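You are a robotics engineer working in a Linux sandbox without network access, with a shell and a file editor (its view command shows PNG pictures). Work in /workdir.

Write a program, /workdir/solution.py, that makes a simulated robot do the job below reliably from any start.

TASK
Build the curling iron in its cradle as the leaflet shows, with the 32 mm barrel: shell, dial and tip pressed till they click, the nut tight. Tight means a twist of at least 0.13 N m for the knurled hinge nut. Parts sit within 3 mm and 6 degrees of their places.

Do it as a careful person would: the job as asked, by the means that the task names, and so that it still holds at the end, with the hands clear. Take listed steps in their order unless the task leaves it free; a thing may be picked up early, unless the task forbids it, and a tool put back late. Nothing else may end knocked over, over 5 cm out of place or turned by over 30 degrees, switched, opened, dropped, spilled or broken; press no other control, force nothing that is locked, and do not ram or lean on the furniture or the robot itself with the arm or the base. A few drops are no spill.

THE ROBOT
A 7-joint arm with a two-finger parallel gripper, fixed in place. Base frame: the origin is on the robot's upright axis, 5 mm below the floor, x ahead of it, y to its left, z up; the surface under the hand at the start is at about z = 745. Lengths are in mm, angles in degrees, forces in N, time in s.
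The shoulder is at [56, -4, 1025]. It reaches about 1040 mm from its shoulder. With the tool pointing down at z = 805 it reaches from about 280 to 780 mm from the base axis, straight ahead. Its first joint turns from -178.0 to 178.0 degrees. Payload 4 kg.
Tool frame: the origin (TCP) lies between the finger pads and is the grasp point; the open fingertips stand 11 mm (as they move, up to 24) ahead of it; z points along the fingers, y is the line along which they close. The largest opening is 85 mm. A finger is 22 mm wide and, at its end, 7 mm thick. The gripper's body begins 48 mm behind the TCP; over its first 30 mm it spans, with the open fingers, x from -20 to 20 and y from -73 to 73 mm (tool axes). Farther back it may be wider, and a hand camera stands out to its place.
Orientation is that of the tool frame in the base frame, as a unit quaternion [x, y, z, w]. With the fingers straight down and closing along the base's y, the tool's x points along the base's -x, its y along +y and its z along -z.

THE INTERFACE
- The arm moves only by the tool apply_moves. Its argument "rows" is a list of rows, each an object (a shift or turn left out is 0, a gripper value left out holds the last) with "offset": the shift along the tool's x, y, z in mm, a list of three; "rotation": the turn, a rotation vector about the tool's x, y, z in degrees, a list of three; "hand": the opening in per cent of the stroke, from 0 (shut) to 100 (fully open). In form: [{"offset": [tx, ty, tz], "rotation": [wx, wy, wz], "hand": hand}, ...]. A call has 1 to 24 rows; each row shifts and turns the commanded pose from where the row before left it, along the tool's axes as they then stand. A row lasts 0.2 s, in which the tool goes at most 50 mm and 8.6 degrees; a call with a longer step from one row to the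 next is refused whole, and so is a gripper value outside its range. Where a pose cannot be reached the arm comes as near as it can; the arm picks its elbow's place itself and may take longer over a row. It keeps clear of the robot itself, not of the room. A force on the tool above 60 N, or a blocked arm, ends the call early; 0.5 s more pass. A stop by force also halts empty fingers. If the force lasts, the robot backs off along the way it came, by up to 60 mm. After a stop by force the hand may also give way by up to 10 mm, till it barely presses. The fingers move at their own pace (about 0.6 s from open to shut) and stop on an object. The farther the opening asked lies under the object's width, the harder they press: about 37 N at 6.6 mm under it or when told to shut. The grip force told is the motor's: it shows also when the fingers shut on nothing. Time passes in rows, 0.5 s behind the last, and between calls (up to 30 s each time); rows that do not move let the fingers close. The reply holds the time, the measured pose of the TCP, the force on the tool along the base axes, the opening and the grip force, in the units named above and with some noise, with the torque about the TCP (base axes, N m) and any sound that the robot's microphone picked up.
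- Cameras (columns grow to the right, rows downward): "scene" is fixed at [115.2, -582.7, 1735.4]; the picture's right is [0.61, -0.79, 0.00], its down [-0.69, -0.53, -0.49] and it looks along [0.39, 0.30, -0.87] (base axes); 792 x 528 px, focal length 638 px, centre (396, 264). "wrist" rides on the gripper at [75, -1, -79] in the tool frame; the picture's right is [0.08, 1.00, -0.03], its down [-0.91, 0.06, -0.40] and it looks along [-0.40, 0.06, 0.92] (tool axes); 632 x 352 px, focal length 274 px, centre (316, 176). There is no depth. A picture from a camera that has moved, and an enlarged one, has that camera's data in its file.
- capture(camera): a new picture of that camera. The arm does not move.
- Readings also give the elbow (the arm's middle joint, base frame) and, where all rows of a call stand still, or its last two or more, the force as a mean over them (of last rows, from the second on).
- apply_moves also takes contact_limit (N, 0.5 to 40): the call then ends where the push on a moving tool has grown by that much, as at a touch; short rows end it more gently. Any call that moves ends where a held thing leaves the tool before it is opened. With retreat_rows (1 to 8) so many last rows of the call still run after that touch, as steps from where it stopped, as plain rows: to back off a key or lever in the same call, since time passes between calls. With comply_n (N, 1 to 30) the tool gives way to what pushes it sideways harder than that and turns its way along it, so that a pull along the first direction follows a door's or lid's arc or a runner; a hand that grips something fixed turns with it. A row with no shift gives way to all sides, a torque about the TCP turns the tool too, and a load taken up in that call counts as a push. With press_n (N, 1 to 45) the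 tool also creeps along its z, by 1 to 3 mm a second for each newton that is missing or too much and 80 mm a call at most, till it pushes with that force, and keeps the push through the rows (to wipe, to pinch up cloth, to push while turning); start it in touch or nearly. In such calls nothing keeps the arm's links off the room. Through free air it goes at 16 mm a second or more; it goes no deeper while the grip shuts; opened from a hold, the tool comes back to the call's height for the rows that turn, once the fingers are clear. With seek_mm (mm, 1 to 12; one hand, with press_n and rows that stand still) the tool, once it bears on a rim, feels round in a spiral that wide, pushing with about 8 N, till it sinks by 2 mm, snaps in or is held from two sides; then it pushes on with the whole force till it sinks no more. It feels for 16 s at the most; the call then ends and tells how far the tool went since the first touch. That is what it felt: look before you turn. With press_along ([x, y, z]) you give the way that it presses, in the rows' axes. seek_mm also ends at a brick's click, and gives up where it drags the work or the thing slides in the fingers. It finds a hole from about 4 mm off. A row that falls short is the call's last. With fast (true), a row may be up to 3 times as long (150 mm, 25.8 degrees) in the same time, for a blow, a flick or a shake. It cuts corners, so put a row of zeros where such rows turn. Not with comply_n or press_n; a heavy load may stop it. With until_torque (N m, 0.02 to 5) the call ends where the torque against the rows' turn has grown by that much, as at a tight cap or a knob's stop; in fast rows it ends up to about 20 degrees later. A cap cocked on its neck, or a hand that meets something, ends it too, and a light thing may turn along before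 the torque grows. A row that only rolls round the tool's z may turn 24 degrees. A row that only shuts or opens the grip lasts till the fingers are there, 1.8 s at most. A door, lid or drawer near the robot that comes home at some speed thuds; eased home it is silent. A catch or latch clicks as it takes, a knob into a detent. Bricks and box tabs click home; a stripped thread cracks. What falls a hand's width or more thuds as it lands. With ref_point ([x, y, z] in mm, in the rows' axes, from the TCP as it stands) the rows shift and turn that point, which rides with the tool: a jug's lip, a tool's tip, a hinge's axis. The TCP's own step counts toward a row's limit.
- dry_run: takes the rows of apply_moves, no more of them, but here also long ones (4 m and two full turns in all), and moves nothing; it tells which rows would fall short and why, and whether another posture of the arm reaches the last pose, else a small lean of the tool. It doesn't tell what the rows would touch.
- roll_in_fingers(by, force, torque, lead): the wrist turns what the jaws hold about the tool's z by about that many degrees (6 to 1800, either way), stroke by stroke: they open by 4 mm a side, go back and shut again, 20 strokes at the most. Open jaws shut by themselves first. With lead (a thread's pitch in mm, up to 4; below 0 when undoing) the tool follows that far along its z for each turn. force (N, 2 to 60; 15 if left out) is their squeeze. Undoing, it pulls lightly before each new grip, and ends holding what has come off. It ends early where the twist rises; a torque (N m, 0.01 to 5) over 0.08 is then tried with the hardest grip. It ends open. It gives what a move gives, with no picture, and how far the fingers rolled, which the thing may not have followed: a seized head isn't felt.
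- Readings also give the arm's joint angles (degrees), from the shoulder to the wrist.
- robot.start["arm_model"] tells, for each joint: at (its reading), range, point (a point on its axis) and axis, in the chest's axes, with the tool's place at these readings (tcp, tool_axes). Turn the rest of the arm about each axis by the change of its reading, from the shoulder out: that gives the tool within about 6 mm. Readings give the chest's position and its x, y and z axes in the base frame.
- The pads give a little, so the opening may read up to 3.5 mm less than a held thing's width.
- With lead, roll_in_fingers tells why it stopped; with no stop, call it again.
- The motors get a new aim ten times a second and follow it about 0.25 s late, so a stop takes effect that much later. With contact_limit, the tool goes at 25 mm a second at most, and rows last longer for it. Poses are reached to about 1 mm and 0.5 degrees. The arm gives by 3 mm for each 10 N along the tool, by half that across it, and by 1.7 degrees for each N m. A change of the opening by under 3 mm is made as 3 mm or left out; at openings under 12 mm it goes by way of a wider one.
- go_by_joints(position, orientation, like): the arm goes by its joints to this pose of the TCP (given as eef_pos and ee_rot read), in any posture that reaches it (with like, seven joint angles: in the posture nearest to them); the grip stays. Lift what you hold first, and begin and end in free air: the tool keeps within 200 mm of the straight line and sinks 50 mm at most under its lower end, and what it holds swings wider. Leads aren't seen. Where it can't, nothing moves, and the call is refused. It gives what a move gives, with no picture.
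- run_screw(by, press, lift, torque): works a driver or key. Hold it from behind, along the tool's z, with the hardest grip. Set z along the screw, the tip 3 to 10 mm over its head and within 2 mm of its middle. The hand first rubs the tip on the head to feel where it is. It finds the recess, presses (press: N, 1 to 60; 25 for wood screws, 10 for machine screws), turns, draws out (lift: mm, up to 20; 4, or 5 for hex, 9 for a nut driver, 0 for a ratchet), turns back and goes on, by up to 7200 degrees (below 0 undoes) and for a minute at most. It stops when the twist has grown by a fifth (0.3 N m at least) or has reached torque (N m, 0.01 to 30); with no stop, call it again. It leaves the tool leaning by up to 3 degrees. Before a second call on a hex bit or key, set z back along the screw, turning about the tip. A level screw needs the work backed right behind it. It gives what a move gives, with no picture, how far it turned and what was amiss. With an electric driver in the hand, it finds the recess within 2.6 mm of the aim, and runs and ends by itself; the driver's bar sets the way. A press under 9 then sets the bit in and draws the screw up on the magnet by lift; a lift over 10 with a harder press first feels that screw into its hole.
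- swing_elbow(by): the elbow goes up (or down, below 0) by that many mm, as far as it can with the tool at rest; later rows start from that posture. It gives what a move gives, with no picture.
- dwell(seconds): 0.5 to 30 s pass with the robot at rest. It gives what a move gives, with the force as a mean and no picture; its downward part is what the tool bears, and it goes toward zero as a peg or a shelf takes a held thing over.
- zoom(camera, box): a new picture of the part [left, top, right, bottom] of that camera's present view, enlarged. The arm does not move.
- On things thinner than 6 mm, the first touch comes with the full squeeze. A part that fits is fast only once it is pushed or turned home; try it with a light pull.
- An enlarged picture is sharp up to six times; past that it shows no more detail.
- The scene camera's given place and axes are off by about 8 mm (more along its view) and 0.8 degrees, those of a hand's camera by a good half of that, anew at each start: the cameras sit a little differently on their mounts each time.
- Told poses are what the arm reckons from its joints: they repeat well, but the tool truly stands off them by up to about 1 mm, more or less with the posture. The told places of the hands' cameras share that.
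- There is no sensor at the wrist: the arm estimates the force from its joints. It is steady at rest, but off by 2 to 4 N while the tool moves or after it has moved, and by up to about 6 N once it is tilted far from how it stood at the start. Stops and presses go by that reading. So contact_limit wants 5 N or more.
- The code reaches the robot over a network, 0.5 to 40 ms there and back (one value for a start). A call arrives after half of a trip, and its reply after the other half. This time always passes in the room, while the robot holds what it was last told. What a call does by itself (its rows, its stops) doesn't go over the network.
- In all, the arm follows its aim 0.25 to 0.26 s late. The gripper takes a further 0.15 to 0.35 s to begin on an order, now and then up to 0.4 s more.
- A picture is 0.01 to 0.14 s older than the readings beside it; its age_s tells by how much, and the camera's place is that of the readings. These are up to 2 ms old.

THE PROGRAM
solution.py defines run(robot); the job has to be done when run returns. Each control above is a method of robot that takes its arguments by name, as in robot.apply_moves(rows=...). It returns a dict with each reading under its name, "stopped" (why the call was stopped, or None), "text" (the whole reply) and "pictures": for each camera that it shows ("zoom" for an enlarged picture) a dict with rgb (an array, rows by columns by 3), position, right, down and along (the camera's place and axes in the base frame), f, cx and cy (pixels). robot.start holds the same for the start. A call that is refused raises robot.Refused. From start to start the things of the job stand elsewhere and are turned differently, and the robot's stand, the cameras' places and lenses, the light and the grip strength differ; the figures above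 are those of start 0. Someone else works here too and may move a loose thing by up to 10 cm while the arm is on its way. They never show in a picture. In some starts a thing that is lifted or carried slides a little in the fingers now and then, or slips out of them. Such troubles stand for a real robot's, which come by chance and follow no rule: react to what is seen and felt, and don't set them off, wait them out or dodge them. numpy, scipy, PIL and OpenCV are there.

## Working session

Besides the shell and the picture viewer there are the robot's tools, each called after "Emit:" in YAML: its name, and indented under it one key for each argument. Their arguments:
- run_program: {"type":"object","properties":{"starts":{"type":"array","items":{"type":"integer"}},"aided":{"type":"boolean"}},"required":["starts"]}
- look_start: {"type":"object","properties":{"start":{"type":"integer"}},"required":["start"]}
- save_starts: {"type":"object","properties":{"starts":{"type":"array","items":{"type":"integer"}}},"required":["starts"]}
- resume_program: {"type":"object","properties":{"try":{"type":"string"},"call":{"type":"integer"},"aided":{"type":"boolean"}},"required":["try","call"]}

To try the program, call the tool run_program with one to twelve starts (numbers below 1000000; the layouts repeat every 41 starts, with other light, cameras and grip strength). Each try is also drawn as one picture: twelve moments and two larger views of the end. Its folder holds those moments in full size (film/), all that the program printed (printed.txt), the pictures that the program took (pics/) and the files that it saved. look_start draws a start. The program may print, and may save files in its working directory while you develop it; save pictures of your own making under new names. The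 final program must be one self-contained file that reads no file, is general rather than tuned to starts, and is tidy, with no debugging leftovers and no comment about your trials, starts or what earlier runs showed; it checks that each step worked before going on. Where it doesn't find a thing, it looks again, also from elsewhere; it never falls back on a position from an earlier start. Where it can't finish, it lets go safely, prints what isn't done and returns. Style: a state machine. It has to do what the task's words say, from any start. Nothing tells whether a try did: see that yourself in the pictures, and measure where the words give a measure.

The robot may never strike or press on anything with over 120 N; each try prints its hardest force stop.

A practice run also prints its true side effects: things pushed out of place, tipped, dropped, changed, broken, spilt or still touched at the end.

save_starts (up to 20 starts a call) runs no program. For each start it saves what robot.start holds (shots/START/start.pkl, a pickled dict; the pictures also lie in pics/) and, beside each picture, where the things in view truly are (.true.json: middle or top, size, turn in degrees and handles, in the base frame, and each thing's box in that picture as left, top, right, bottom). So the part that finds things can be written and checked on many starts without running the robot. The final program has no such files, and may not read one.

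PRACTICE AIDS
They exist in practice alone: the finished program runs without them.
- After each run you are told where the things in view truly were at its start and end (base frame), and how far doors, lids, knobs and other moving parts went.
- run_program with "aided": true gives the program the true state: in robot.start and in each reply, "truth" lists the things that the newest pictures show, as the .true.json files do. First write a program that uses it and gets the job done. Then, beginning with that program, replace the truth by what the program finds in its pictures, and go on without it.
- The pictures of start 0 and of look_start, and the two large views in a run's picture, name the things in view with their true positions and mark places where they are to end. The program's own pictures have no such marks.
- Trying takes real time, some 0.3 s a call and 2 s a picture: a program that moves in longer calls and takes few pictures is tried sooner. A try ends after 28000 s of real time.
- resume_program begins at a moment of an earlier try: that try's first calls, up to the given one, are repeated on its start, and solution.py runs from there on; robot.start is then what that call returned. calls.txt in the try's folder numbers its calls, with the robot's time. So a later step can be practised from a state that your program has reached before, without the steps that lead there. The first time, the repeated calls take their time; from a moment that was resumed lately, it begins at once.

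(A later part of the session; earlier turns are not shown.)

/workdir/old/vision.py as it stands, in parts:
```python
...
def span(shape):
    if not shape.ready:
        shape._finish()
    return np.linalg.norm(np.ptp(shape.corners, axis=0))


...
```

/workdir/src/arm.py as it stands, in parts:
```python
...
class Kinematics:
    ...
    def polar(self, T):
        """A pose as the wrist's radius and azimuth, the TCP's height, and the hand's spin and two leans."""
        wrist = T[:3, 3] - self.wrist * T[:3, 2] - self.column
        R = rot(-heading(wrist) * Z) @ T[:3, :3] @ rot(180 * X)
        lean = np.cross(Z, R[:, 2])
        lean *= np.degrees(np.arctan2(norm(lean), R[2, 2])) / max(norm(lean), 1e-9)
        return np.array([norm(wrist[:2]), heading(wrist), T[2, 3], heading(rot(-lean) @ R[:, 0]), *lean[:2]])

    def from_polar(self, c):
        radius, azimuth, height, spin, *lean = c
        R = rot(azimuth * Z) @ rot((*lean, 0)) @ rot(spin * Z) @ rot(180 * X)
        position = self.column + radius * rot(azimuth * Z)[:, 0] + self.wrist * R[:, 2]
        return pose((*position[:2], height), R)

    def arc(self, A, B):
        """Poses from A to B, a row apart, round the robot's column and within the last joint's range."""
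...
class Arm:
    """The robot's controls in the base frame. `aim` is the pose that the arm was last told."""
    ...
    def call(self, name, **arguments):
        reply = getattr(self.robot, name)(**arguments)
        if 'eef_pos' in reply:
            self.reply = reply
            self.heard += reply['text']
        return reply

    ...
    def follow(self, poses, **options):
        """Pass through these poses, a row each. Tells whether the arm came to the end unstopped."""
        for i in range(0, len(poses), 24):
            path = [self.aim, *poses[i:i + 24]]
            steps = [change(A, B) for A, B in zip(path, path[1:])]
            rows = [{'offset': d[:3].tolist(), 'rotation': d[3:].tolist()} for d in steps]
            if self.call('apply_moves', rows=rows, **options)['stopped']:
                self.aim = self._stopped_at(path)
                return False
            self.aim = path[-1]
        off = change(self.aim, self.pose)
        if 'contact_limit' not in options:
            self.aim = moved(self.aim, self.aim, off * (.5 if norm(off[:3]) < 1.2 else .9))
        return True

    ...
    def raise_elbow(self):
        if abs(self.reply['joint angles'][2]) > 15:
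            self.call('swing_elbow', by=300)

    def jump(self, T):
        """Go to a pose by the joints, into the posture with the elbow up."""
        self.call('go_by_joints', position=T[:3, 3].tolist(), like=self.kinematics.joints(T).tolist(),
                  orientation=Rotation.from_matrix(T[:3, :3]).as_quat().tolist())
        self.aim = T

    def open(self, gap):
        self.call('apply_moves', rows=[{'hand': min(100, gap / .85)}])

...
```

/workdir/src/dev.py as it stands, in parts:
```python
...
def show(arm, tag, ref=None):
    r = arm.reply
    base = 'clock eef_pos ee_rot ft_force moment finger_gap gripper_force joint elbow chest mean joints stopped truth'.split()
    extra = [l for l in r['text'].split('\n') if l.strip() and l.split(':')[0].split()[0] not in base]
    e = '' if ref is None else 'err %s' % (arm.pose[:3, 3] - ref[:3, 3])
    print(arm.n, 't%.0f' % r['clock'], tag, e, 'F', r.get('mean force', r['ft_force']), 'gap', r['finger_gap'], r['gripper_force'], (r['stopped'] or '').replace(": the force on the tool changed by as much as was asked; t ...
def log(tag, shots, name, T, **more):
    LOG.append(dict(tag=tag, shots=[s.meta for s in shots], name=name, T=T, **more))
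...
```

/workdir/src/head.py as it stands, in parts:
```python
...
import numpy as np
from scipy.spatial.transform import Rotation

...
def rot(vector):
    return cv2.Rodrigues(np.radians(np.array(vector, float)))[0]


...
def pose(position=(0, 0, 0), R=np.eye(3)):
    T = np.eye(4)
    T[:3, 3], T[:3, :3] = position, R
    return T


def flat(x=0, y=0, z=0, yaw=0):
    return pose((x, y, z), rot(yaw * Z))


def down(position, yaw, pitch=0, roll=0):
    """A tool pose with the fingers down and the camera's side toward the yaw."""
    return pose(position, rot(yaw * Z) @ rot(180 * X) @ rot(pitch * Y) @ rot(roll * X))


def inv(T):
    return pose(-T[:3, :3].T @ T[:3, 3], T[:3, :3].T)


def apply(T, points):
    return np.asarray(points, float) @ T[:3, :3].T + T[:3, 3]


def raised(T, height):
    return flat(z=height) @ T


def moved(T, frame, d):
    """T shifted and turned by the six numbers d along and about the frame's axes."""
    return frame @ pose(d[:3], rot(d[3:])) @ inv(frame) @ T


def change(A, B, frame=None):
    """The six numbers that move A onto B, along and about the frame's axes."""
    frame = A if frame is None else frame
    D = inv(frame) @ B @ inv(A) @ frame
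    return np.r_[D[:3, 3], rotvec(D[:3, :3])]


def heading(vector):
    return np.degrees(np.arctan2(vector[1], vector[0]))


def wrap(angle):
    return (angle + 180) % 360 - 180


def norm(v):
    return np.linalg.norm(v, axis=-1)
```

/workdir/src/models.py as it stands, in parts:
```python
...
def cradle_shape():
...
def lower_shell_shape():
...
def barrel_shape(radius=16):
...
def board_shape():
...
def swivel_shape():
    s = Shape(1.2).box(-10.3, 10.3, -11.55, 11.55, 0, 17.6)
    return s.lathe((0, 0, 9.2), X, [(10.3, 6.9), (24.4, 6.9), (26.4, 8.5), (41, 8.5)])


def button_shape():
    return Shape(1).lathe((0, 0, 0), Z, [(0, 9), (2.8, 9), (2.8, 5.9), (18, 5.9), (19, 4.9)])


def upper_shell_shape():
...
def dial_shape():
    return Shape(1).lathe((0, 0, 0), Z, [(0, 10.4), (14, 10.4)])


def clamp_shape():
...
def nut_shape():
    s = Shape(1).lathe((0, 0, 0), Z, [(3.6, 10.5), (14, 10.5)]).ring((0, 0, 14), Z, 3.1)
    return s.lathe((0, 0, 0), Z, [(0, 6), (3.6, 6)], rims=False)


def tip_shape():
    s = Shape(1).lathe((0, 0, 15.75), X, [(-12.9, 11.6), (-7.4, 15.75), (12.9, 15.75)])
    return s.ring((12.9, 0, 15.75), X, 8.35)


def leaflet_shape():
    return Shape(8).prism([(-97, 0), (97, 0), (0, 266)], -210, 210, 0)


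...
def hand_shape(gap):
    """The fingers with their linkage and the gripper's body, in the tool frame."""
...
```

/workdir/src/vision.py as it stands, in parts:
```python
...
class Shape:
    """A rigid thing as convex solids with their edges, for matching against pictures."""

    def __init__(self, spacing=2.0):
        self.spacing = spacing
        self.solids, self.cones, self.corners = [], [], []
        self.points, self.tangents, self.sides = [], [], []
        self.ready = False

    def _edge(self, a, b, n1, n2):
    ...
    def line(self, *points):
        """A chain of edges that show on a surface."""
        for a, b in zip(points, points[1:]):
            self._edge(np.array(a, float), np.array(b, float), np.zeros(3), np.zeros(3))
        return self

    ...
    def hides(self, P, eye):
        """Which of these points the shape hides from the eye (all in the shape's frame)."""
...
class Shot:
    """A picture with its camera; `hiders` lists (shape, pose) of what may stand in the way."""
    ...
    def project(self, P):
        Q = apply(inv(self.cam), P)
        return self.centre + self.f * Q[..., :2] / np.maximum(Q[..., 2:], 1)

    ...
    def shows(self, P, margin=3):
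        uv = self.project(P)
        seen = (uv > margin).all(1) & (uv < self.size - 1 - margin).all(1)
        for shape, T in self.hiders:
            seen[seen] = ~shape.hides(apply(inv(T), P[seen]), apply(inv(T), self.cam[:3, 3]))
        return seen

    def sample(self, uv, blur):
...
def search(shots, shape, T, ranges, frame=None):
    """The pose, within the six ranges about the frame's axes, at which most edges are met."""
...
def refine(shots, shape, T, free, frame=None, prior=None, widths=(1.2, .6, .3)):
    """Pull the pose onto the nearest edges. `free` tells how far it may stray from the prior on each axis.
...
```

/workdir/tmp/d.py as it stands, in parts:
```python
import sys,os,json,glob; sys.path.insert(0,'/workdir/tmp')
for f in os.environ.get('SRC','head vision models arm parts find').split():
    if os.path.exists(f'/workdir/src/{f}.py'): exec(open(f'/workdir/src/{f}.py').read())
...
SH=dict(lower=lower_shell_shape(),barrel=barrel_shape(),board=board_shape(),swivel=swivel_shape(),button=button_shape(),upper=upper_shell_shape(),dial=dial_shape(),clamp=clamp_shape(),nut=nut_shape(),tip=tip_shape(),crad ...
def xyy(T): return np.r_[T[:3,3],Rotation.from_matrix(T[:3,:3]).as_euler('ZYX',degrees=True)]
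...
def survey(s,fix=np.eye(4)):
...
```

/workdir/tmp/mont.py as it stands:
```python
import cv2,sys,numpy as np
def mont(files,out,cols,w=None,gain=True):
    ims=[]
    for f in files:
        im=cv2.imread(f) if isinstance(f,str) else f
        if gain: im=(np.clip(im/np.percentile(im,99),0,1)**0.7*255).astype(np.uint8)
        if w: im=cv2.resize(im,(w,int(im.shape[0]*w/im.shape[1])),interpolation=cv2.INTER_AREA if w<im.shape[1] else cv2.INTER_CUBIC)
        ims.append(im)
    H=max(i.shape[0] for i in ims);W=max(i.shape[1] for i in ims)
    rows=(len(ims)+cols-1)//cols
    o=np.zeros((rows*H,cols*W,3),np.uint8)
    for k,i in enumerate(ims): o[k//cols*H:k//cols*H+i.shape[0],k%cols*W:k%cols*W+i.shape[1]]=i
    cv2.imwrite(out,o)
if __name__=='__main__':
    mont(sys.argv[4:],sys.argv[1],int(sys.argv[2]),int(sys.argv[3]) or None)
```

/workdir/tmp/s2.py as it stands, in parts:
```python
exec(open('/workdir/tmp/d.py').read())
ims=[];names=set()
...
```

View /workdir/tmp/a.png

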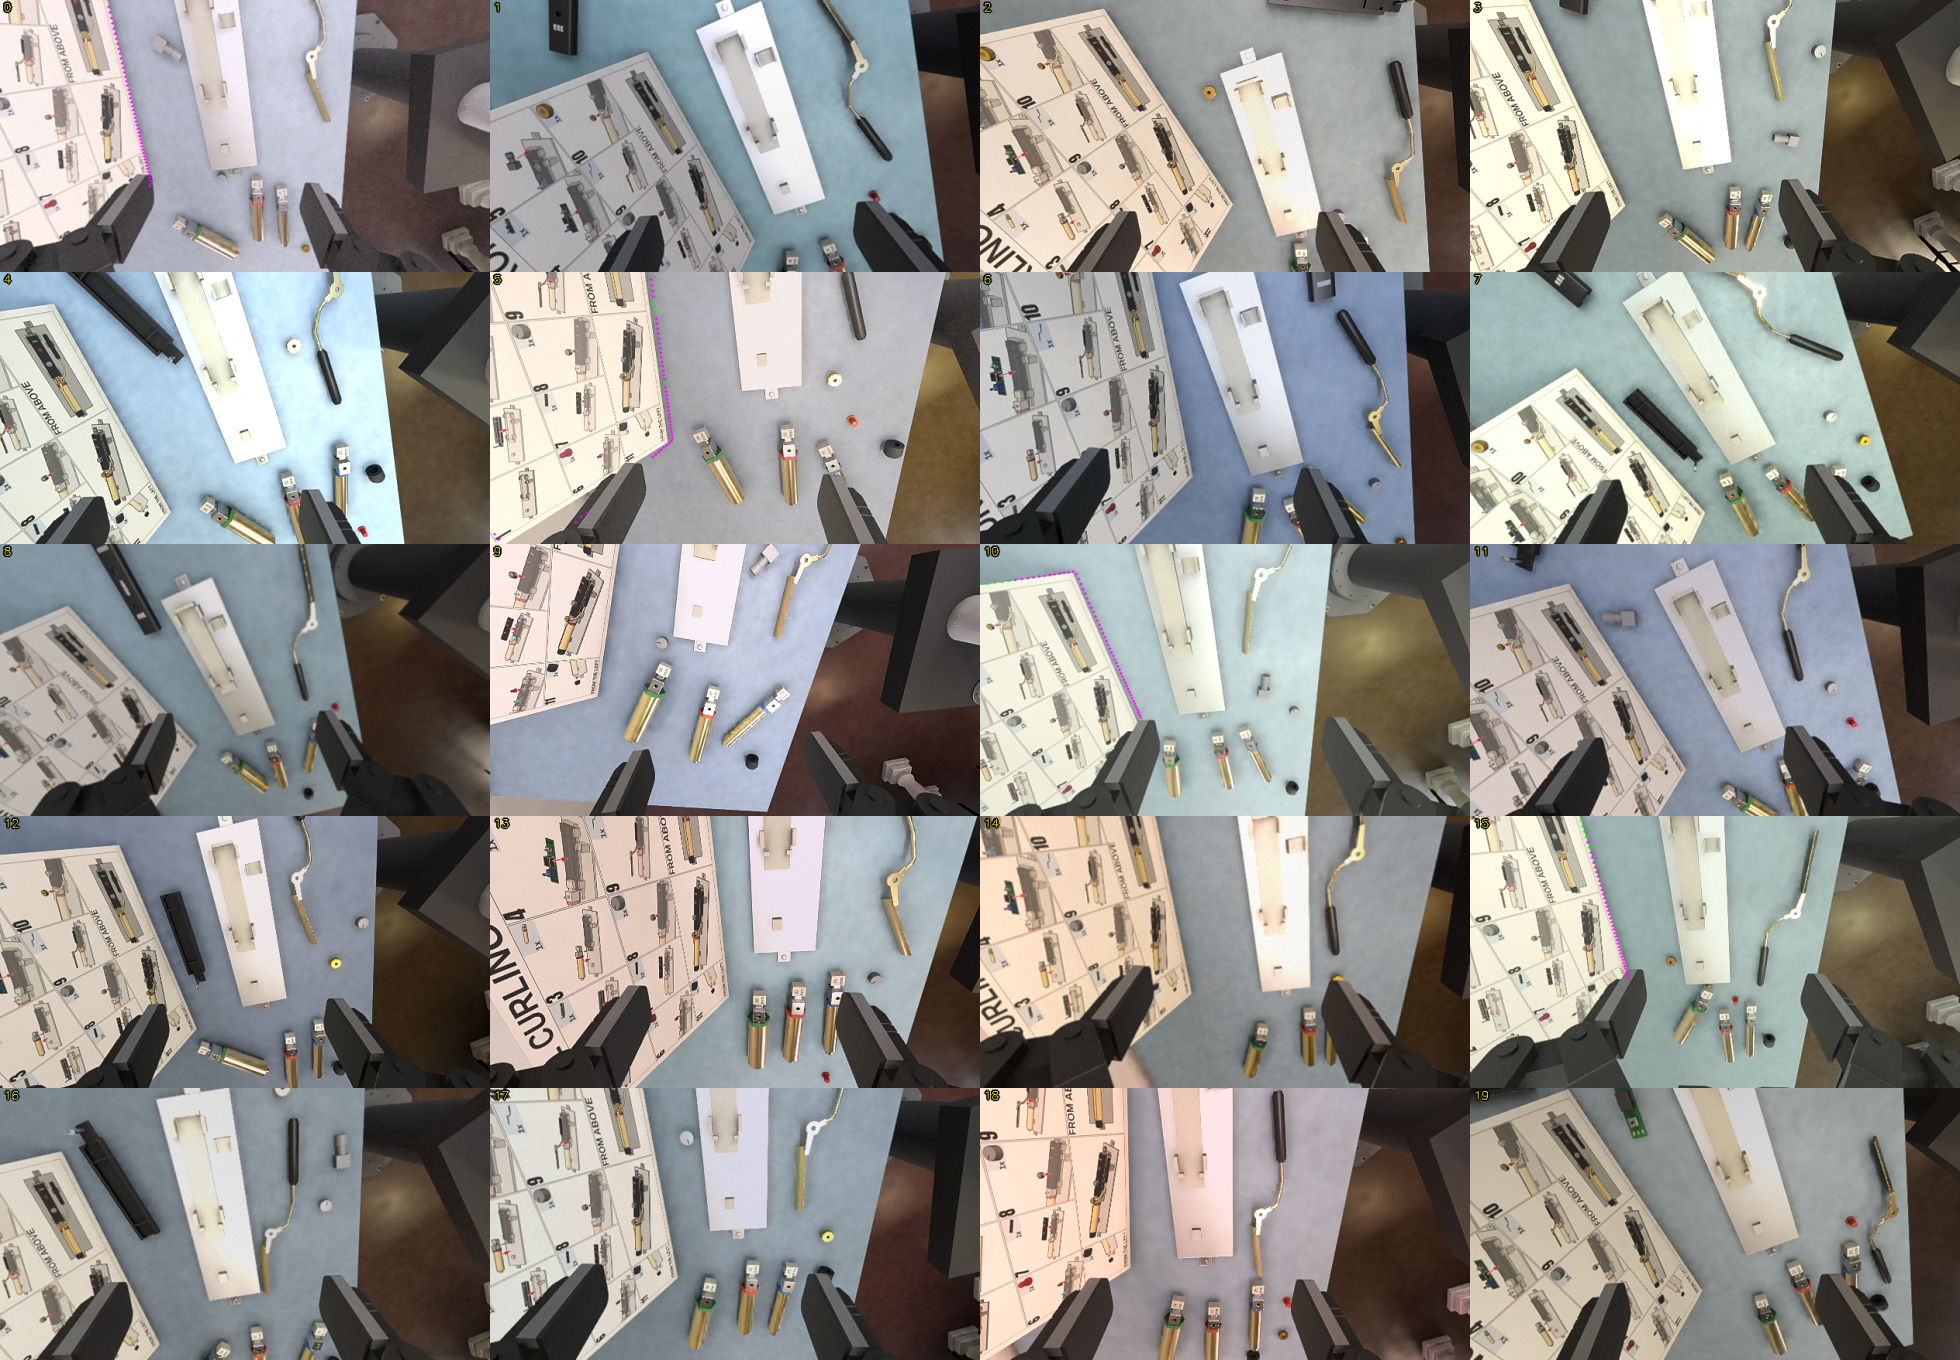

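```bash
cd /workdir && cat > src/find.py <<'E'

# ---------------------------------------------------------------- finding things on the table

BLACK, RED, BRASS, GREEN, BLUE, GREY = range(6)


def colours(rgb, span):
    """How much each pixel looks like each of the six colours; black is what is dark and narrower than the span."""
    r, g, b = np.log(rgb + 12).transpose(2, 0, 1)
    light = np.maximum(np.maximum(r, g), b)
    tint = light - np.minimum(np.minimum(r, g), b)
    dark = cv2.morphologyEx(light, cv2.MORPH_CLOSE, np.ones((span, span))) - light
    signs = [np.minimum(dark - .4, .6 - tint), r - g - .2, np.minimum(g - b - .1, .2 + r - g),
             np.minimum(g - r - .15, g - b), np.minimum(b - r - .3, b - g - .1), np.minimum(.45 - tint, .8 - dark)]
    return np.clip(np.stack(signs) * 4, 0, 1)


class Chart:
    """What a set of shots shows over a part of the table: colours and level edges, height by height."""

    CELL, RIM = 2, 260

    def __init__(self, shots, table, corner, size):
        self.table, self.corner = table, np.array(corner, float)
        self.cells = tuple(int(s / self.CELL) for s in size)
        x, y = np.meshgrid(*map(np.arange, self.cells))
        ground = np.dstack([x * self.CELL + corner[0], y * self.CELL + corner[1], 0 * x + table])
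        self.views, self.layers = [], {}
        for shot in shots:
            rgb = shot.sample(shot.project(ground), .5)
            slope = [cv2.Sobel(np.log(rgb + 12), -1, i, 1 - i) for i in (1, 0)]
            edge = np.sum((slope[0] + 1j * slope[1]) ** 2, 2)
            edge /= cv2.dilate(abs(edge), np.ones((3, 3))) + .06
            sparse = ground[2::4, 2::4]
            steep = (shot.cam[2, 3] - table) / norm(sparse - shot.cam[:3, 3])
            weight = shot.shows(sparse.reshape(-1, 3)).reshape(steep.shape) * steep ** 3
            weight = cv2.resize(cv2.erode(weight, np.ones((3, 3))), self.cells)
            channels = np.float32([*colours(rgb, 29), edge.real, edge.imag, np.ones_like(weight)] * weight)
            self.views.append((shot.cam[:3, 3], channels))

    def layer(self, height, step):
        """Six colours and eight directions of edges as all shots agree on them at one height, in cells of the step."""
        if (height, step) not in self.layers:
            total = 0
            for eye, channels in self.views:
                scale = 1 - height / (eye[2] - self.table)
                warp = np.c_[scale * np.eye(2), (1 - scale) * (eye[:2] - self.corner) / self.CELL]
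                total += np.array([cv2.warpAffine(c, warp, self.cells) for c in channels])
            k = step // self.CELL
            *tints, real, imag = [cv2.GaussianBlur(c / (total[-1] + .2), (0, 0), .55 * k)[::k, ::k] for c in total[:-1]]
            edges = [k ** .6 * (real * np.cos(a) + imag * np.sin(a)) for a in np.arange(8) * np.pi / 4]
            self.layers[height, step] = [np.pad(np.float32(c), self.RIM // step) for c in tints + edges]
        return self.layers[height, step]

    def candidates(self, thing, count):
        """The likeliest poses of a thing that stands upright on the table."""
        eye = 1e5 * Z
        P, D = thing.shape.edges(eye)
        level = np.flatnonzero((abs(D[:, 2]) < .5) & ~thing.shape.hides(P, eye) & (P[:, 2] < 100))
        level = level[::max(1, len(level) // 70)]
        radius = norm(P[:, :2]).max()
        step = 2 if radius < 60 else 4 if radius < 200 else 6
        rim = self.RIM // step
        tints, spots = zip(*thing.colours)
        points = np.vstack([P[level], spots])
        layers = [self.layer(int(round(z / 3 / step) * 3 * step), step) for z in points[:, 2]]
        ny, nx = np.array(layers[0][0].shape) - 2 * rim
        best, best_yaw = np.zeros((2, ny, nx), np.float32)
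        for yaw in np.arange(0, 360, 360 if thing.round else np.degrees(1.4 * step / radius)):
            bins = 6 + np.round((heading(D[level].T) + 90 + yaw) / 22.5).astype(int) % 8
            cells = np.round(apply(flat(yaw=yaw), points)[:, :2] / step).astype(int) + rim
            sums = np.zeros((2, ny, nx), np.float32)
            for layer, channel, (x, y) in zip(layers, [*bins, *tints], cells):
                sums[int(channel < 6)] += layer[channel][y:y + ny, x:x + nx]
            score = sums[0] / len(level) * (sums[1] / len(tints) + .15)
            best_yaw[score > best] = yaw
            best = np.maximum(best, score)
        found = []
        for _ in range(count):
            y, x = np.unravel_index(best.argmax(), best.shape)
            found.append((best[y, x], flat(*self.corner + step * np.array([x, y]), self.table, best_yaw[y, x])))
            cv2.circle(best, (int(x), int(y)), 5, -1, -1)
        return found

E
cat > src/parts.py <<'E'

def along(colour, a, b, n):
    return [(colour, p) for p in np.linspace(a, b, n)]


@dataclass
class Thing:
    name: str
    shape: Shape
    colours: list
    round: bool = False


def barrel(name, radius, collar):
    return Thing(name, barrel_shape(radius), along(BRASS, (-135, -8, 1.7 * radius), (-30, 8, 1.7 * radius), 5)
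                 + along(collar, (-18.5, -7, 2 * radius), (-18.5, 7, 2 * radius), 5))

def things():
    return [
        Thing('cradle', cradle_shape(), along(GREY, (-160, -25, 8), (190, -25, 8), 6)),
        Thing('leaflet', leaflet_shape(), along(GREY, (-200, -90, 14), (200, -90, 14), 6)),
        Thing('lower', lower_shell_shape(), along(BLACK, (-95, 0, 8), (80, 0, 8), 8)),
        barrel('barrel', 16, RED), barrel('thin', 12.5, BLUE), barrel('thick', 19, GREEN),
        Thing('board', board_shape(), [(GREEN, (-48, 0, 2)), (BLUE, (-29.6, 5, 16)), (BLUE, (-29.6, -5, 16)), (BLACK, (2, 0, 18)), (GREEN, (42, 0, 2))]),
        Thing('upper', upper_shell_shape(), along(BLACK, (-75, 9, 16), (75, 9, 16), 8)),
        Thing('clamp', clamp_shape(), along(BLACK, (90, -44, 14), (175, -44, 14), 6) + along(BRASS, (-130, 14, 14), (-30, 14, 14), 3)),
        Thing('button', button_shape(), [(RED, (0, 0, 18)), (RED, (0, 0, 6))], True),
        Thing('nut', nut_shape(), along(BRASS, (-7, 0, 12), (7, 0, 12), 2) + along(BRASS, (0, -7, 12), (0, 7, 12), 2), True),
        Thing('tip', tip_shape(), along(BLACK, (-7, 0, 22), (7, 0, 22), 2) + along(BLACK, (0, -9, 18), (0, 9, 18), 2)),
        Thing('swivel', swivel_shape(), along(GREY, (-5, 0, 17), (35, 0, 17), 4)),
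        Thing('dial', dial_shape(), along(GREY, (-7, 0, 12), (7, 0, 12), 2) + along(GREY, (0, -7, 12), (0, 7, 12), 2), True),
    ]

E
cat > tmp/s3.py <<'E'
import os;os.environ['SRC']='head vision models arm find parts'
exec(open('/workdir/tmp/d.py').read())
for s in map(int,sys.argv[1:]):
    shots,T,z,tr=survey(s);t=time.time()
    for sh in shots: sh.hiders.append((SH['leaflet'],T['leaflet']))
    ch=Chart(shots,740,(-150,-960),(1140,1620));out=[]
    for th in things():
        c=ch.candidates(th,5)
        if th.name=='cradle': out.append('cradle %.2f/%.2f %s'%(c[0][0],c[1][0],xyy(c[0][1])[[0,1,3]].round()));continue
        ok=[norm((C-T[th.name])[:2,3])<16 and (th.round or th.name=='tip' or abs(wrap(xyy(C)[3]-xyy(T[th.name])[3]))<15) for _,C in c]
        r=ok.index(True) if any(ok) else -1
        out.append('%s%s %.2f/%.2f'%(th.name,'' if r==0 else ' !!%d'%r,c[r][0] if r>=0 else 0,max([v for (v,_),o in zip(c,ok) if not o]+[0])))
    print(s,'%.0fs'%(time.time()-t),' '.join(out),flush=True)
E
(python3 tmp/s3.py 0 2 4 6 8 10 12 14 16 18 > tmp/o1 2>&1 & python3 tmp/s3.py 1 3 5 7 9 11 13 15 17 19 > tmp/o2 2>&1; wait); cat tmp/o1 tmp/o2 | sed 's/0\././g'
```

```text
0 9s cradle .43/.33 [ 594. -168.  -99.] leaflet !!-1 .00/.47 lower .41/.30 barrel .14/.06 thin !!1 .07/.09 thick .10/.06 board .19/.07 upper !!-1 .00/.40 clamp .27/.16 button .36/.05 nut .17/.05 tip .31/.28 swivel !!-1 .00/.19 dial !!2 .21/.30
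2 8s cradle .39/.30 [534. -12. -92.] leaflet !!-1 .00/.40 lower !!1 .25/.26 barrel .15/.09 thin !!2 .11/.12 thick .11/.10 board .13/.06 upper .45/.36 clamp .28/.17 button .31/.09 nut .38/.07 tip .23/.20 swivel !!-1 .00/.20 dial !!3 .20/.22
4 8s cradle .32/.27 [ 342. -444. -131.] leaflet !!-1 .00/.34 lower .43/.34 barrel .11/.07 thin !!1 .09/.09 thick !!2 .06/.17 board .18/.07 upper !!-1 .00/.46 clamp .28/.20 button .14/.11 nut !!-1 .00/.10 tip .30/.25 swivel .19/.15 dial !!1 .26/.29
6 8s cradle .37/.30 [ 474. -222. -105.] leaflet !!-1 .00/.33 lower !!3 .19/.26 barrel .13/.11 thin !!2 .11/.13 thick .21/.08 board .22/.07 upper !!-1 .00/.42 clamp .36/.21 button .34/.09 nut .23/.13 tip .34/.26 swivel !!2 .14/.17 dial !!1 .21/.24
8 8s cradle .41/.33 [ 474. -408. -129.] leaflet !!-1 .00/.54 lower .30/.30 barrel .21/.11 thin !!1 .12/.14 thick .17/.10 board .22/.09 upper !!-1 .00/.39 clamp .33/.24 button .31/.07 nut .46/.09 tip .28/.27 swivel !!-1 .00/.18 dial .26/.21
10 8s cradle .30/.26 [ 582. -348. -124.] leaflet !!-1 .00/.34 lower .28/.22 barrel .09/.07 thin !!3 .07/.09 thick !!-1 .00/.08 board .14/.06 upper .39/.33 clamp .31/.20 button .17/.06 nut .21/.14 tip !!2 .22/.26 swivel !!-1 .00/.14 dial .17/.16
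12 8s cradle .38/.32 [ 372. -408. -14.] leaflet !!-1 .00/.37 lower .45/.33 barrel .13/.07 thin !!3 .08/.09 thick .16/.08 board .27/.09 upper !!4 .26/.43 clamp .28/.16 button .35/.10 nut .26/.13 tip !!1 .30/.32 swivel !!1 .16/.17 dial .28/.18
14 8s cradle .38/.29 [516. -84. -99.] leaflet !!-1 .00/.37 lower .51/.42 barrel .17/.13 thin !!2 .11/.14 thick !!-1 .00/.20 board .19/.13 upper !!2 .46/.52 clamp .29/.20 button .25/.12 nut .21/.11 tip !!1 .29/.30 swivel !!-1 .00/.18 dial !!1 .24/.24
16 8s cradle .34/.27 [ 54. -276. -12.] leaflet !!-1 .00/.35 lower .42/.32 barrel .17/.09 thin .12/.10 thick .14/.09 board .18/.08 upper !!4 .24/.44 clamp .34/.16 button .19/.05 nut .17/.11 tip .32/.22 swivel !!2 .13/.13 dial !!4 .16/.23
18 9s cradle .33/.29 [ 498. -33. -127.] leaflet !!-1 .00/.40 lower .36/.28 barrel .18/.11 thin !!1 .11/.13 thick .13/.09 board .14/.06 upper .43/.37 clamp .29/.19 button .25/.10 nut .20/.10 tip !!1 .24/.26 swivel !!1 .16/.16 dial .30/.19
1 9s cradle .42/.30 [546. -96. -92.] leaflet !!-1 .00/.42 lower .41/.33 barrel .12/.08 thin .10/.09 thick .14/.07 board .16/.07 upper !!-1 .00/.45 clamp .20/.14 button .16/.07 nut .25/.06 tip !!1 .30/.33 swivel !!-1 .00/.19 dial !!-1 .00/.22
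3 9s cradle .30/.25 [ 492. -318. -124.] leaflet !!-1 .00/.34 lower .33/.27 barrel .13/.08 thin !!1 .09/.12 thick .14/.08 board .20/.11 upper !!-1 .00/.40 clamp !!1 .24/.26 button .26/.09 nut .27/.11 tip !!1 .23/.32 swivel !!-1 .00/.15 dial !!-1 .00/.21
5 8s cradle .29/.24 [ 396. -396. -122.] leaflet !!-1 .00/.39 lower !!-1 .00/.23 barrel .15/.09 thin .10/.10 thick !!-1 .00/.16 board .18/.06 upper !!-1 .00/.32 clamp .29/.24 button .25/.08 nut !!1 .14/.14 tip .28/.21 swivel !!3 .12/.12 dial .22/.17
7 8s cradle .33/.25 [ 39. -426. -124.] leaflet !!-1 .00/.34 lower .41/.34 barrel .12/.10 thin !!2 .10/.11 thick !!-1 .00/.16 board .23/.12 upper !!-1 .00/.44 clamp .30/.24 button .38/.04 nut .16/.14 tip !!4 .22/.24 swivel !!-1 .00/.19 dial !!2 .17/.20
9 8s cradle .35/.28 [ 582. -162. -105.] leaflet !!-1 .00/.38 lower .30/.27 barrel .13/.09 thin !!2 .09/.10 thick .11/.08 board .12/.07 upper .36/.29 clamp .20/.15 button .17/.09 nut !!4 .06/.09 tip .25/.21 swivel !!-1 .00/.18 dial !!1 .22/.25
11 8s cradle .46/.34 [54. -66. -88.] leaflet !!-1 .00/.41 lower .38/.31 barrel .18/.09 thin !!1 .13/.13 thick .14/.09 board .13/.07 upper .46/.38 clamp .27/.18 button .22/.10 nut .31/.09 tip .29/.25 swivel !!-1 .00/.20 dial !!-1 .00/.23
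13 7s cradle .39/.29 [534. -3. -86.] leaflet !!-1 .00/.46 lower .38/.32 barrel .19/.10 thin !!1 .12/.13 thick .16/.10 board .19/.06 upper !!-1 .00/.40 clamp .31/.18 button .29/.12 nut .26/.11 tip .31/.30 swivel !!4 .16/.18 dial !!1 .20/.21
15 9s cradle .30/.24 [ 534. -312. -124.] leaflet !!-1 .00/.32 lower .28/.23 barrel .10/.08 thin !!3 .07/.08 thick !!-1 .00/.09 board .12/.06 upper !!-1 .00/.33 clamp .23/.21 button .14/.07 nut .20/.13 tip !!-1 .00/.24 swivel !!2 .13/.13 dial .25/.16
17 8s cradle .36/.30 [ 528. -198. -103.] leaflet !!-1 .00/.38 lower .46/.37 barrel .15/.09 thin !!1 .11/.13 thick .16/.08 board .17/.11 upper .48/.48 clamp .29/.15 button .27/.09 nut .19/.07 tip !!2 .22/.27 swivel !!1 .15/.15 dial .27/.19
19 8s cradle .34/.28 [ 342. -384. -127.] leaflet !!-1 .00/.39 lower .25/.22 barrel .11/.10 thin !!2 .09/.10 thick .13/.07 board .16/.08 upper .42/.29 clamp .31/.20 button .33/.10 nut .32/.06 tip .26/.22 swivel .17/.15 dial .19/.17
```

```bash
cd /workdir && python3 - <<'E'
import re
p='src/head.py';s=open(p).read()
s=s.replace("from scipy.spatial.transform","from scipy.optimize import least_squares\nfrom scipy.spatial.transform")
open(p,'w').write(s)
E
cat >> src/vision.py <<'E'


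def calibrate(shots, shape, T, fix):
    """How the camera truly sits on the hand, from shots of one level thing taken from all sides.

    Gives the thing's pose, the camera's correction and the share of edge points that were met.
    """
    def misfit(v):
        true = moved(T, T, np.r_[v[6:9], 0, 0, v[9]])
        rows = [weight @ change(fit.pose, moved(true, shot.cam, -v[:6]), T)
                for shot, fit, weight in zip(shots, fits, weights)]
        return np.r_[np.ravel(rows), (change(np.eye(4), fix) + v[:6]) / (6, 6, 6, .6, .6, .6)]

    for reach in (12, 3, 0):
        fits = []
        for shot in shots:
            shot.cam = shot.told @ fix
            start = search([shot], shape, T, reach * np.array([1, 1, .7, 0, 0, .1])) if reach else T
            fits.append(refine([shot], shape, start, (9, 9, 9, 1, 1, 1), T))
        spreads = [np.linalg.inv(fit.information) + np.diag([.3, .3, .3, .03, .03, .03]) ** 2 for fit in fits]
        weights = [np.linalg.cholesky(np.linalg.inv(spread)).T for spread in spreads]
        v = least_squares(misfit, np.zeros(10), loss='soft_l1', f_scale=2).x
        T, fix = moved(T, T, np.r_[v[6:9], 0, 0, v[9]]), fix @ pose(v[:3], rot(v[3:6]))
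    return T, fix, np.median([fit.share for fit in fits])
E
cat > tmp/x5.py <<'E'

def run(robot):
    a=Arm(robot);k=a.kinematics;out=[];shots=[]
    def snap():
        r=a.call('capture',camera='wrist');p=r['pictures']['wrist']
        out.append(dict(p,T=a.pose,gap=a.gap,q=a.reply['joint angles']))
        return Shot(p,hiders=[(hand_shape(round(a.gap)),a.pose)])
    a.line(raised(a.aim,1080-a.aim[2,3]))
    a.jump(k.from_polar((470,-20,1080,-90,0,0)))
    for i,az in enumerate(range(0,-81,-20)):
        a.follow(k.arc(a.aim,k.from_polar((520,az,1080,-90,0,0))));shots.append(snap())
    th=things()[0]
    C=Chart(shots,740,(100,-800),(700,1100)).candidates(th,1)[0][1]
    C=refine(shots,th.shape,search(shots,th.shape,C,(8,8,10,0,0,2)),(9,9,9,.01,.01,2),widths=(3,2,1)).pose
    shots=[];out=[]
    az=k.polar(down(C[:3,3],0))[1];mid=apply(C,(30,-25,130))
    for spin,lean in ((-150,0),(-90,22),(-90,-22),(-30,0),(30,0),(90,22),(90,-22),(150,0)):
        a.follow(k.arc(a.aim,down(mid,az+spin,lean)));shots.append(snap())
    C2,fix,share=calibrate(shots,th.shape,C,np.eye(4))
    print(change(C,C2),change(np.eye(4),fix),'%.2f'%share,[o['q'][2] for o in out])
    a.follow(k.arc(a.aim,down(mid,az-90)))
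    fingers=[]
    for g in (85,36,12):
        a.open(g)
        for box in ([(0,176,316,352),(316,176,632,352)] if g==85 else [(158,150,474,326)]):
            fingers.append(dict(a.call('zoom',camera='wrist',box=list(box))['pictures']['zoom'],T=a.pose,gap=a.gap))
    a.line(raised(a.aim,-50))
    noise=[]
    for rows in [[{}]]*3+[[{'offset':[0,0,-3]}],[{'offset':[0,0,3]}]]*5+[[{'offset':[0,0,-3]},{},{'offset':[0,0,3]}]]*5+[[{'offset':[0,0,1]}]]*6+[[{'offset':[.3,0,0]}]]*6+[[{}]*6]*2:
        a.call('apply_moves',rows=rows);noise.append((rows,a.pose,a.reply['ft_force'],a.reply['joint angles']))
    pickle.dump(dict(pics=out,C0=C,C=C2,fix=fix,noise=noise,fingers=fingers),open('calib.pkl','wb'))
E
cat src/head.py src/vision.py src/models.py src/arm.py src/find.py src/parts.py src/dev.py tmp/x5.py > solution.py; python3 tmp/lint.py
```

```text
unused ['re', 'field', 'wrap', 'time', 'show', 'log', 'save', 'xyy']
unused methods ['Shot.at_height', 'Arm.settle', 'Arm.push', 'Arm.raise_elbow', 'Arm.shut', 'Arm.shots']
```

Emit:
run_program:
  starts: [13,19]
  aided: true

```text
start 13: the program ran to its end; ended at 78 s after 70 calls; force stops 0; side effects: none; picture: runs/020_start13/film.png
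truly, at the start (base frame, mm): lower handle shell middle [633.0, -328.0, 768.0], turned 108.0 degrees; medium barrel middle [481.0, 297.0, 760.0], turned 92.0 degrees; control board middle [493.0, -420.0, 761.0], turned -99.0 degrees; cord swivel middle [410.0, -252.0, 752.0], turned 65.0 degrees; power button middle [391.0, 455.0, 753.0], turned 41.0 degrees; iron clamp middle [366.0, -20.0, 757.0], turned -60.0 degrees; upper handle shell middle [497.0, -542.0, 752.0], turned 180.0 degrees; heat dial middle [347.0, 187.0, 750.0], turned -146.0 degrees; knurled hinge nut middle [773.0, -424.0, 750.0], turned -66.0 degrees; cool tip middle [336.0, 288.0, 759.0], turned -158.0 degrees
truly, at the end (base frame, mm): medium barrel middle [481.0, 297.0, 760.0], turned 92.0 degrees; control board middle [493.0, -420.0, 761.0], turned -99.0 degrees; cord swivel middle [410.0, -252.0, 752.0], turned 65.0 degrees; power button middle [391.0, 455.0, 753.0], turned 41.0 degrees; iron clamp middle [366.0, -20.0, 757.0], turned -60.0 degrees; upper handle shell middle [497.0, -542.0, 752.0], turned 180.0 degrees; heat dial middle [347.0, 187.0, 750.0], turned -146.0 degrees; cool tip middle [336.0, 288.0, 759.0], turned -158.0 degrees; leaflet middle [723.0, 38.0, 876.0], turned -86.0 degrees; thin barrel middle [409.0, 273.0, 758.0], turned 95.0 degrees; thick barrel middle [552.0, 317.0, 763.0], turned 84.0 degrees
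[-1.54  3.43  0.18 -0.    0.    0.3 ] [-3.65  6.26  1.73  0.44  0.16 -0.16] 0.97 [9.1, 5.5, -17.6, -22.3, -38.4, -65.1, -42.5, -67.4]

start 19: the program ran to its end; ended at 77 s after 70 calls; force stops 0; side effects: none; picture: runs/020_start19/film.png
truly, at the start (base frame, mm): lower handle shell middle [405.0, -754.0, 761.0], turned -53.0 degrees; medium barrel middle [507.0, -104.0, 753.0], turned 57.0 degrees; control board middle [330.0, -575.0, 754.0], turned 42.0 degrees; cord swivel middle [9.0, -465.0, 745.0], turned 109.0 degrees; power button middle [326.0, -142.0, 746.0], turned -45.0 degrees; iron clamp middle [299.0, -95.0, 750.0], turned 62.0 degrees; upper handle shell middle [121.0, -448.0, 745.0], turned -120.0 degrees; heat dial middle [505.0, 96.0, 743.0], turned -130.0 degrees; knurled hinge nut middle [236.0, -591.0, 743.0], turned 151.0 degrees; cool tip middle [452.0, 58.0, 752.0], turned 178.0 degrees; leaflet middle [558.0, -534.0, 869.0], turned -126.0 degrees; thin barrel middle [434.0, -43.0, 751.0], turned 44.0 degrees; thick barrel middle [619.0, -122.0, 756.0], turned 43.0 degrees
truly, at the end (base frame, mm): lower handle shell middle [405.0, -754.0, 761.0], turned -53.0 degrees; medium barrel middle [507.0, -104.0, 753.0], turned 57.0 degrees; control board middle [330.0, -575.0, 754.0], turned 42.0 degrees; cord swivel middle [9.0, -465.0, 745.0], turned 109.0 degrees; power button middle [326.0, -142.0, 746.0], turned -45.0 degrees; iron clamp middle [299.0, -95.0, 750.0], turned 62.0 degrees; upper handle shell middle [121.0, -448.0, 745.0], turned -120.0 degrees; knurled hinge nut middle [236.0, -591.0, 743.0], turned 151.0 degrees; cool tip middle [452.0, 58.0, 752.0], turned 178.0 degrees; leaflet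 middle [558.0, -534.0, 869.0], turned -126.0 degrees; thin barrel middle [434.0, -43.0, 751.0], turned 44.0 degrees; thick barrel middle [619.0, -122.0, 756.0], turned 43.0 degrees
[ 0.53  0.91 -0.16 -0.   -0.   -0.16] [-2.12 -2.65  0.01 -0.27  0.1   0.08] 0.96 [24.6, 21.6, -2.4, -7.1, -23.5, -52.1, -28.4, -53.4]
```

```bash
cd /workdir && cat > tmp/s4.py <<'E'
exec(open('/workdir/tmp/d.py').read())
D=[pickle.load(open(f'runs/020_start{s}/calib.pkl','rb'))['noise'] for s in (13,19)]
cum=np.zeros(3)
for i in range(len(D[0])):
    rows=D[0][i][0]
    for r in rows: cum=cum+r.get('offset',np.zeros(3))
    print('%-28s'%' '.join(str(r.get('offset',0)).replace(' ','') for r in rows),*[(change(n[0][1],n[i][1])-np.r_[cum,0,0,0]) for n in D],np.array(D[0][i][3])-D[0][0][3])
E
sed -i "s/'head vision models arm parts find'/'head vision models arm find parts'/" tmp/d.py; python3 tmp/s4.py
```

```text
0                            [ 0.  0.  0.  0.  0. -0.] [ 0.  0. -0.  0.  0.  0.] [0. 0. 0. 0. 0. 0. 0.]
0                            [ 0.  0.  0.  0.  0. -0.] [-0.02 -0.14 -0.2   0.    0.    0.  ] [0. 0. 0. 0. 0. 0. 0.]
0                            [ 0.  0.  0.  0.  0. -0.] [ 0.   0.  -0.1  0.   0.   0. ] [0. 0. 0. 0. 0. 0. 0.]
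[0,0,-3]                     [-0.38 -1.08  0.5   0.    0.   -0.  ] [ 0.   0.  -0.5  0.   0.   0. ] [ 0.  -0.2 -0.1 -0.2 -0.1  0.4  0. ]
[0,0,3]                      [-0.36 -0.77  1.2   0.    0.   -0.  ] [ 0.    0.5   0.5  -0.11 -0.04  0.  ] [ 0.   0.2  0.  -0.1 -0.1 -0.1  0. ]
[0,0,-3]                     [-0.15 -0.7   0.8   0.    0.   -0.  ] [-0.4  0.2 -0.2  0.   0.   0. ] [ 0.  -0.2  0.  -0.1 -0.2  0.4  0.1]
[0,0,3]                      [-0.15 -0.69  1.1   0.    0.   -0.  ] [-0.36  0.48  0.2  -0.11 -0.04  0.  ] [ 0.1  0.2  0.1  0.  -0.1 -0.1  0. ]
[0,0,-3]                     [-0.03 -0.41  0.7   0.    0.   -0.  ] [-0.3  0.4 -0.5  0.   0.   0. ] [ 0.1 -0.3  0.1 -0.1 -0.2  0.4  0.1]
[0,0,3]                      [-0.33 -0.37  1.    0.    0.   -0.  ] [-0.26  0.68  0.   -0.11 -0.04  0.  ] [ 0.1  0.1  0.1  0.  -0.2 -0.1  0.1]
[0,0,-3]                     [-0.24 -0.49  0.6   0.    0.   -0.  ] [-0.24  0.32 -0.9   0.    0.    0.  ] [ 0.1 -0.3  0.1 -0.1 -0.3  0.3  0.2]
[0,0,3]                      [-0.23 -0.38  0.8   0.    0.   -0.  ] [-0.08  0.44 -0.3  -0.11 -0.04  0.  ] [ 0.1  0.1  0.2  0.  -0.2 -0.1  0.1]
[0,0,-3]                     [-0.13 -0.4   0.3   0.    0.   -0.  ] [-0.44  0.42 -0.4   0.    0.    0.  ] [ 0.1 -0.3  0.2 -0.1 -0.3  0.3  0.2]
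[0,0,3]                      [-0.33 -0.37  0.9   0.    0.   -0.  ] [-0.52  0.36 -0.3  -0.11 -0.04  0.  ] [ 0.2  0.1  0.2  0.  -0.3 -0.1  0.2]
[0,0,-3] 0 [0,0,3]           [-0.23 -0.38  0.6   0.    0.   -0.  ] [-0.56  0.08 -0.6   0.    0.    0.  ] [ 0.2  0.1  0.3  0.  -0.3  0.   0.2]
[0,0,-3] 0 [0,0,3]           [-0.24 -0.48  0.4   0.    0.   -0.  ] [-0.58  0.44 -0.4  -0.11 -0.04  0.  ] [ 0.2  0.   0.3  0.  -0.4  0.   0.3]
[0,0,-3] 0 [0,0,3]           [-0.26 -0.88  0.8   0.    0.   -0.  ] [-0.32  0.26  0.3  -0.11 -0.04  0.  ] [ 0.3  0.1  0.4 -0.1 -0.4  0.   0.3]
[0,0,-3] 0 [0,0,3]           [-0.34 -0.47  0.8   0.    0.   -0.  ] [-0.42  0.56  0.   -0.11 -0.04  0.  ] [ 0.3  0.1  0.5  0.  -0.5 -0.1  0.4]
[0,0,-3] 0 [0,0,3]           [-0.34 -0.48  0.7   0.    0.   -0.  ] [-0.42  0.56 -0.2  -0.11 -0.04  0.  ] [ 0.4  0.1  0.5  0.  -0.5 -0.1  0.4]
[0,0,1]                      [-0.24 -0.48  0.7   0.    0.   -0.  ] [-0.42  0.56 -0.2   0.    0.    0.  ] [ 0.4  0.1  0.5  0.1 -0.5 -0.3  0.4]
[0,0,1]                      [-0.22 -0.28  0.7   0.    0.   -0.  ] [-0.46  0.78  0.3   0.    0.    0.  ] [ 0.4  0.3  0.6  0.1 -0.5 -0.4  0.4]
[0,0,1]                      [-0.22 -0.27  0.9   0.    0.   -0.  ] [-0.46  0.78  0.2   0.    0.    0.  ] [ 0.4  0.4  0.6  0.2 -0.5 -0.6  0.4]
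[0,0,1]                      [-0.24 -0.47  1.    0.    0.   -0.  ] [-0.48  0.64  0.5   0.    0.    0.  ] [ 0.4  0.5  0.6  0.3 -0.5 -0.7  0.4]
[0,0,1]                      [-0.41 -0.05  0.9   0.    0.   -0.  ] [-0.54  0.72 -0.5   0.    0.    0.  ] [ 0.4  0.6  0.6  0.3 -0.5 -0.9  0.4]
[0,0,1]                      [-0.21 -0.07  0.8   0.    0.   -0.  ] [-0.74  0.32 -0.7   0.    0.    0.  ] [ 0.5  0.7  0.6  0.4 -0.5 -1.1  0.4]
[0.3,0,0]                    [-0.5   0.03  0.8   0.    0.   -0.  ] [-1.1  0.4 -0.7  0.   0.   0. ] [ 0.5  0.7  0.6  0.4 -0.5 -1.1  0.4]
[0.3,0,0]                    [ 0.06 -0.63  0.8   0.    0.   -0.  ] [-1.34  0.32 -0.8   0.    0.    0.  ] [ 0.3  0.7  0.6  0.3 -0.5 -1.   0.5]
[0.3,0,0]                    [-0.34 -0.62  0.9   0.    0.   -0.  ] [ 0.04  0.08 -0.8   0.    0.    0.  ] [ 0.4  0.7  0.6  0.3 -0.5 -1.   0.5]
[0.3,0,0]                    [-0.64 -0.62  0.9   0.    0.   -0.  ] [-0.32  0.16 -0.6   0.    0.    0.  ] [ 0.4  0.7  0.6  0.3 -0.5 -1.   0.5]
[0.3,0,0]                    [-0.94 -0.62  0.9   0.    0.   -0.  ] [-0.62  0.16 -0.7   0.    0.    0.  ] [ 0.4  0.7  0.6  0.3 -0.5 -1.   0.5]
[0.3,0,0]                    [ 0.39 -0.14  0.9   0.    0.   -0.  ] [-0.92  0.16 -0.7   0.    0.    0.  ] [ 0.2  0.7  0.6  0.3 -0.5 -1.   0.7]
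0 0 0 0 0 0                  [ 0.29 -0.23  0.9   0.    0.   -0.  ] [-0.92  0.16 -0.6   0.    0.    0.  ] [ 0.2  0.7  0.6  0.3 -0.5 -1.   0.7]
0 0 0 0 0 0                  [ 0.29 -0.23  0.8   0.    0.   -0.  ] [-0.92  0.16 -0.6   0.    0.    0.  ] [ 0.2  0.7  0.7  0.3 -0.5 -1.   0.7]
```

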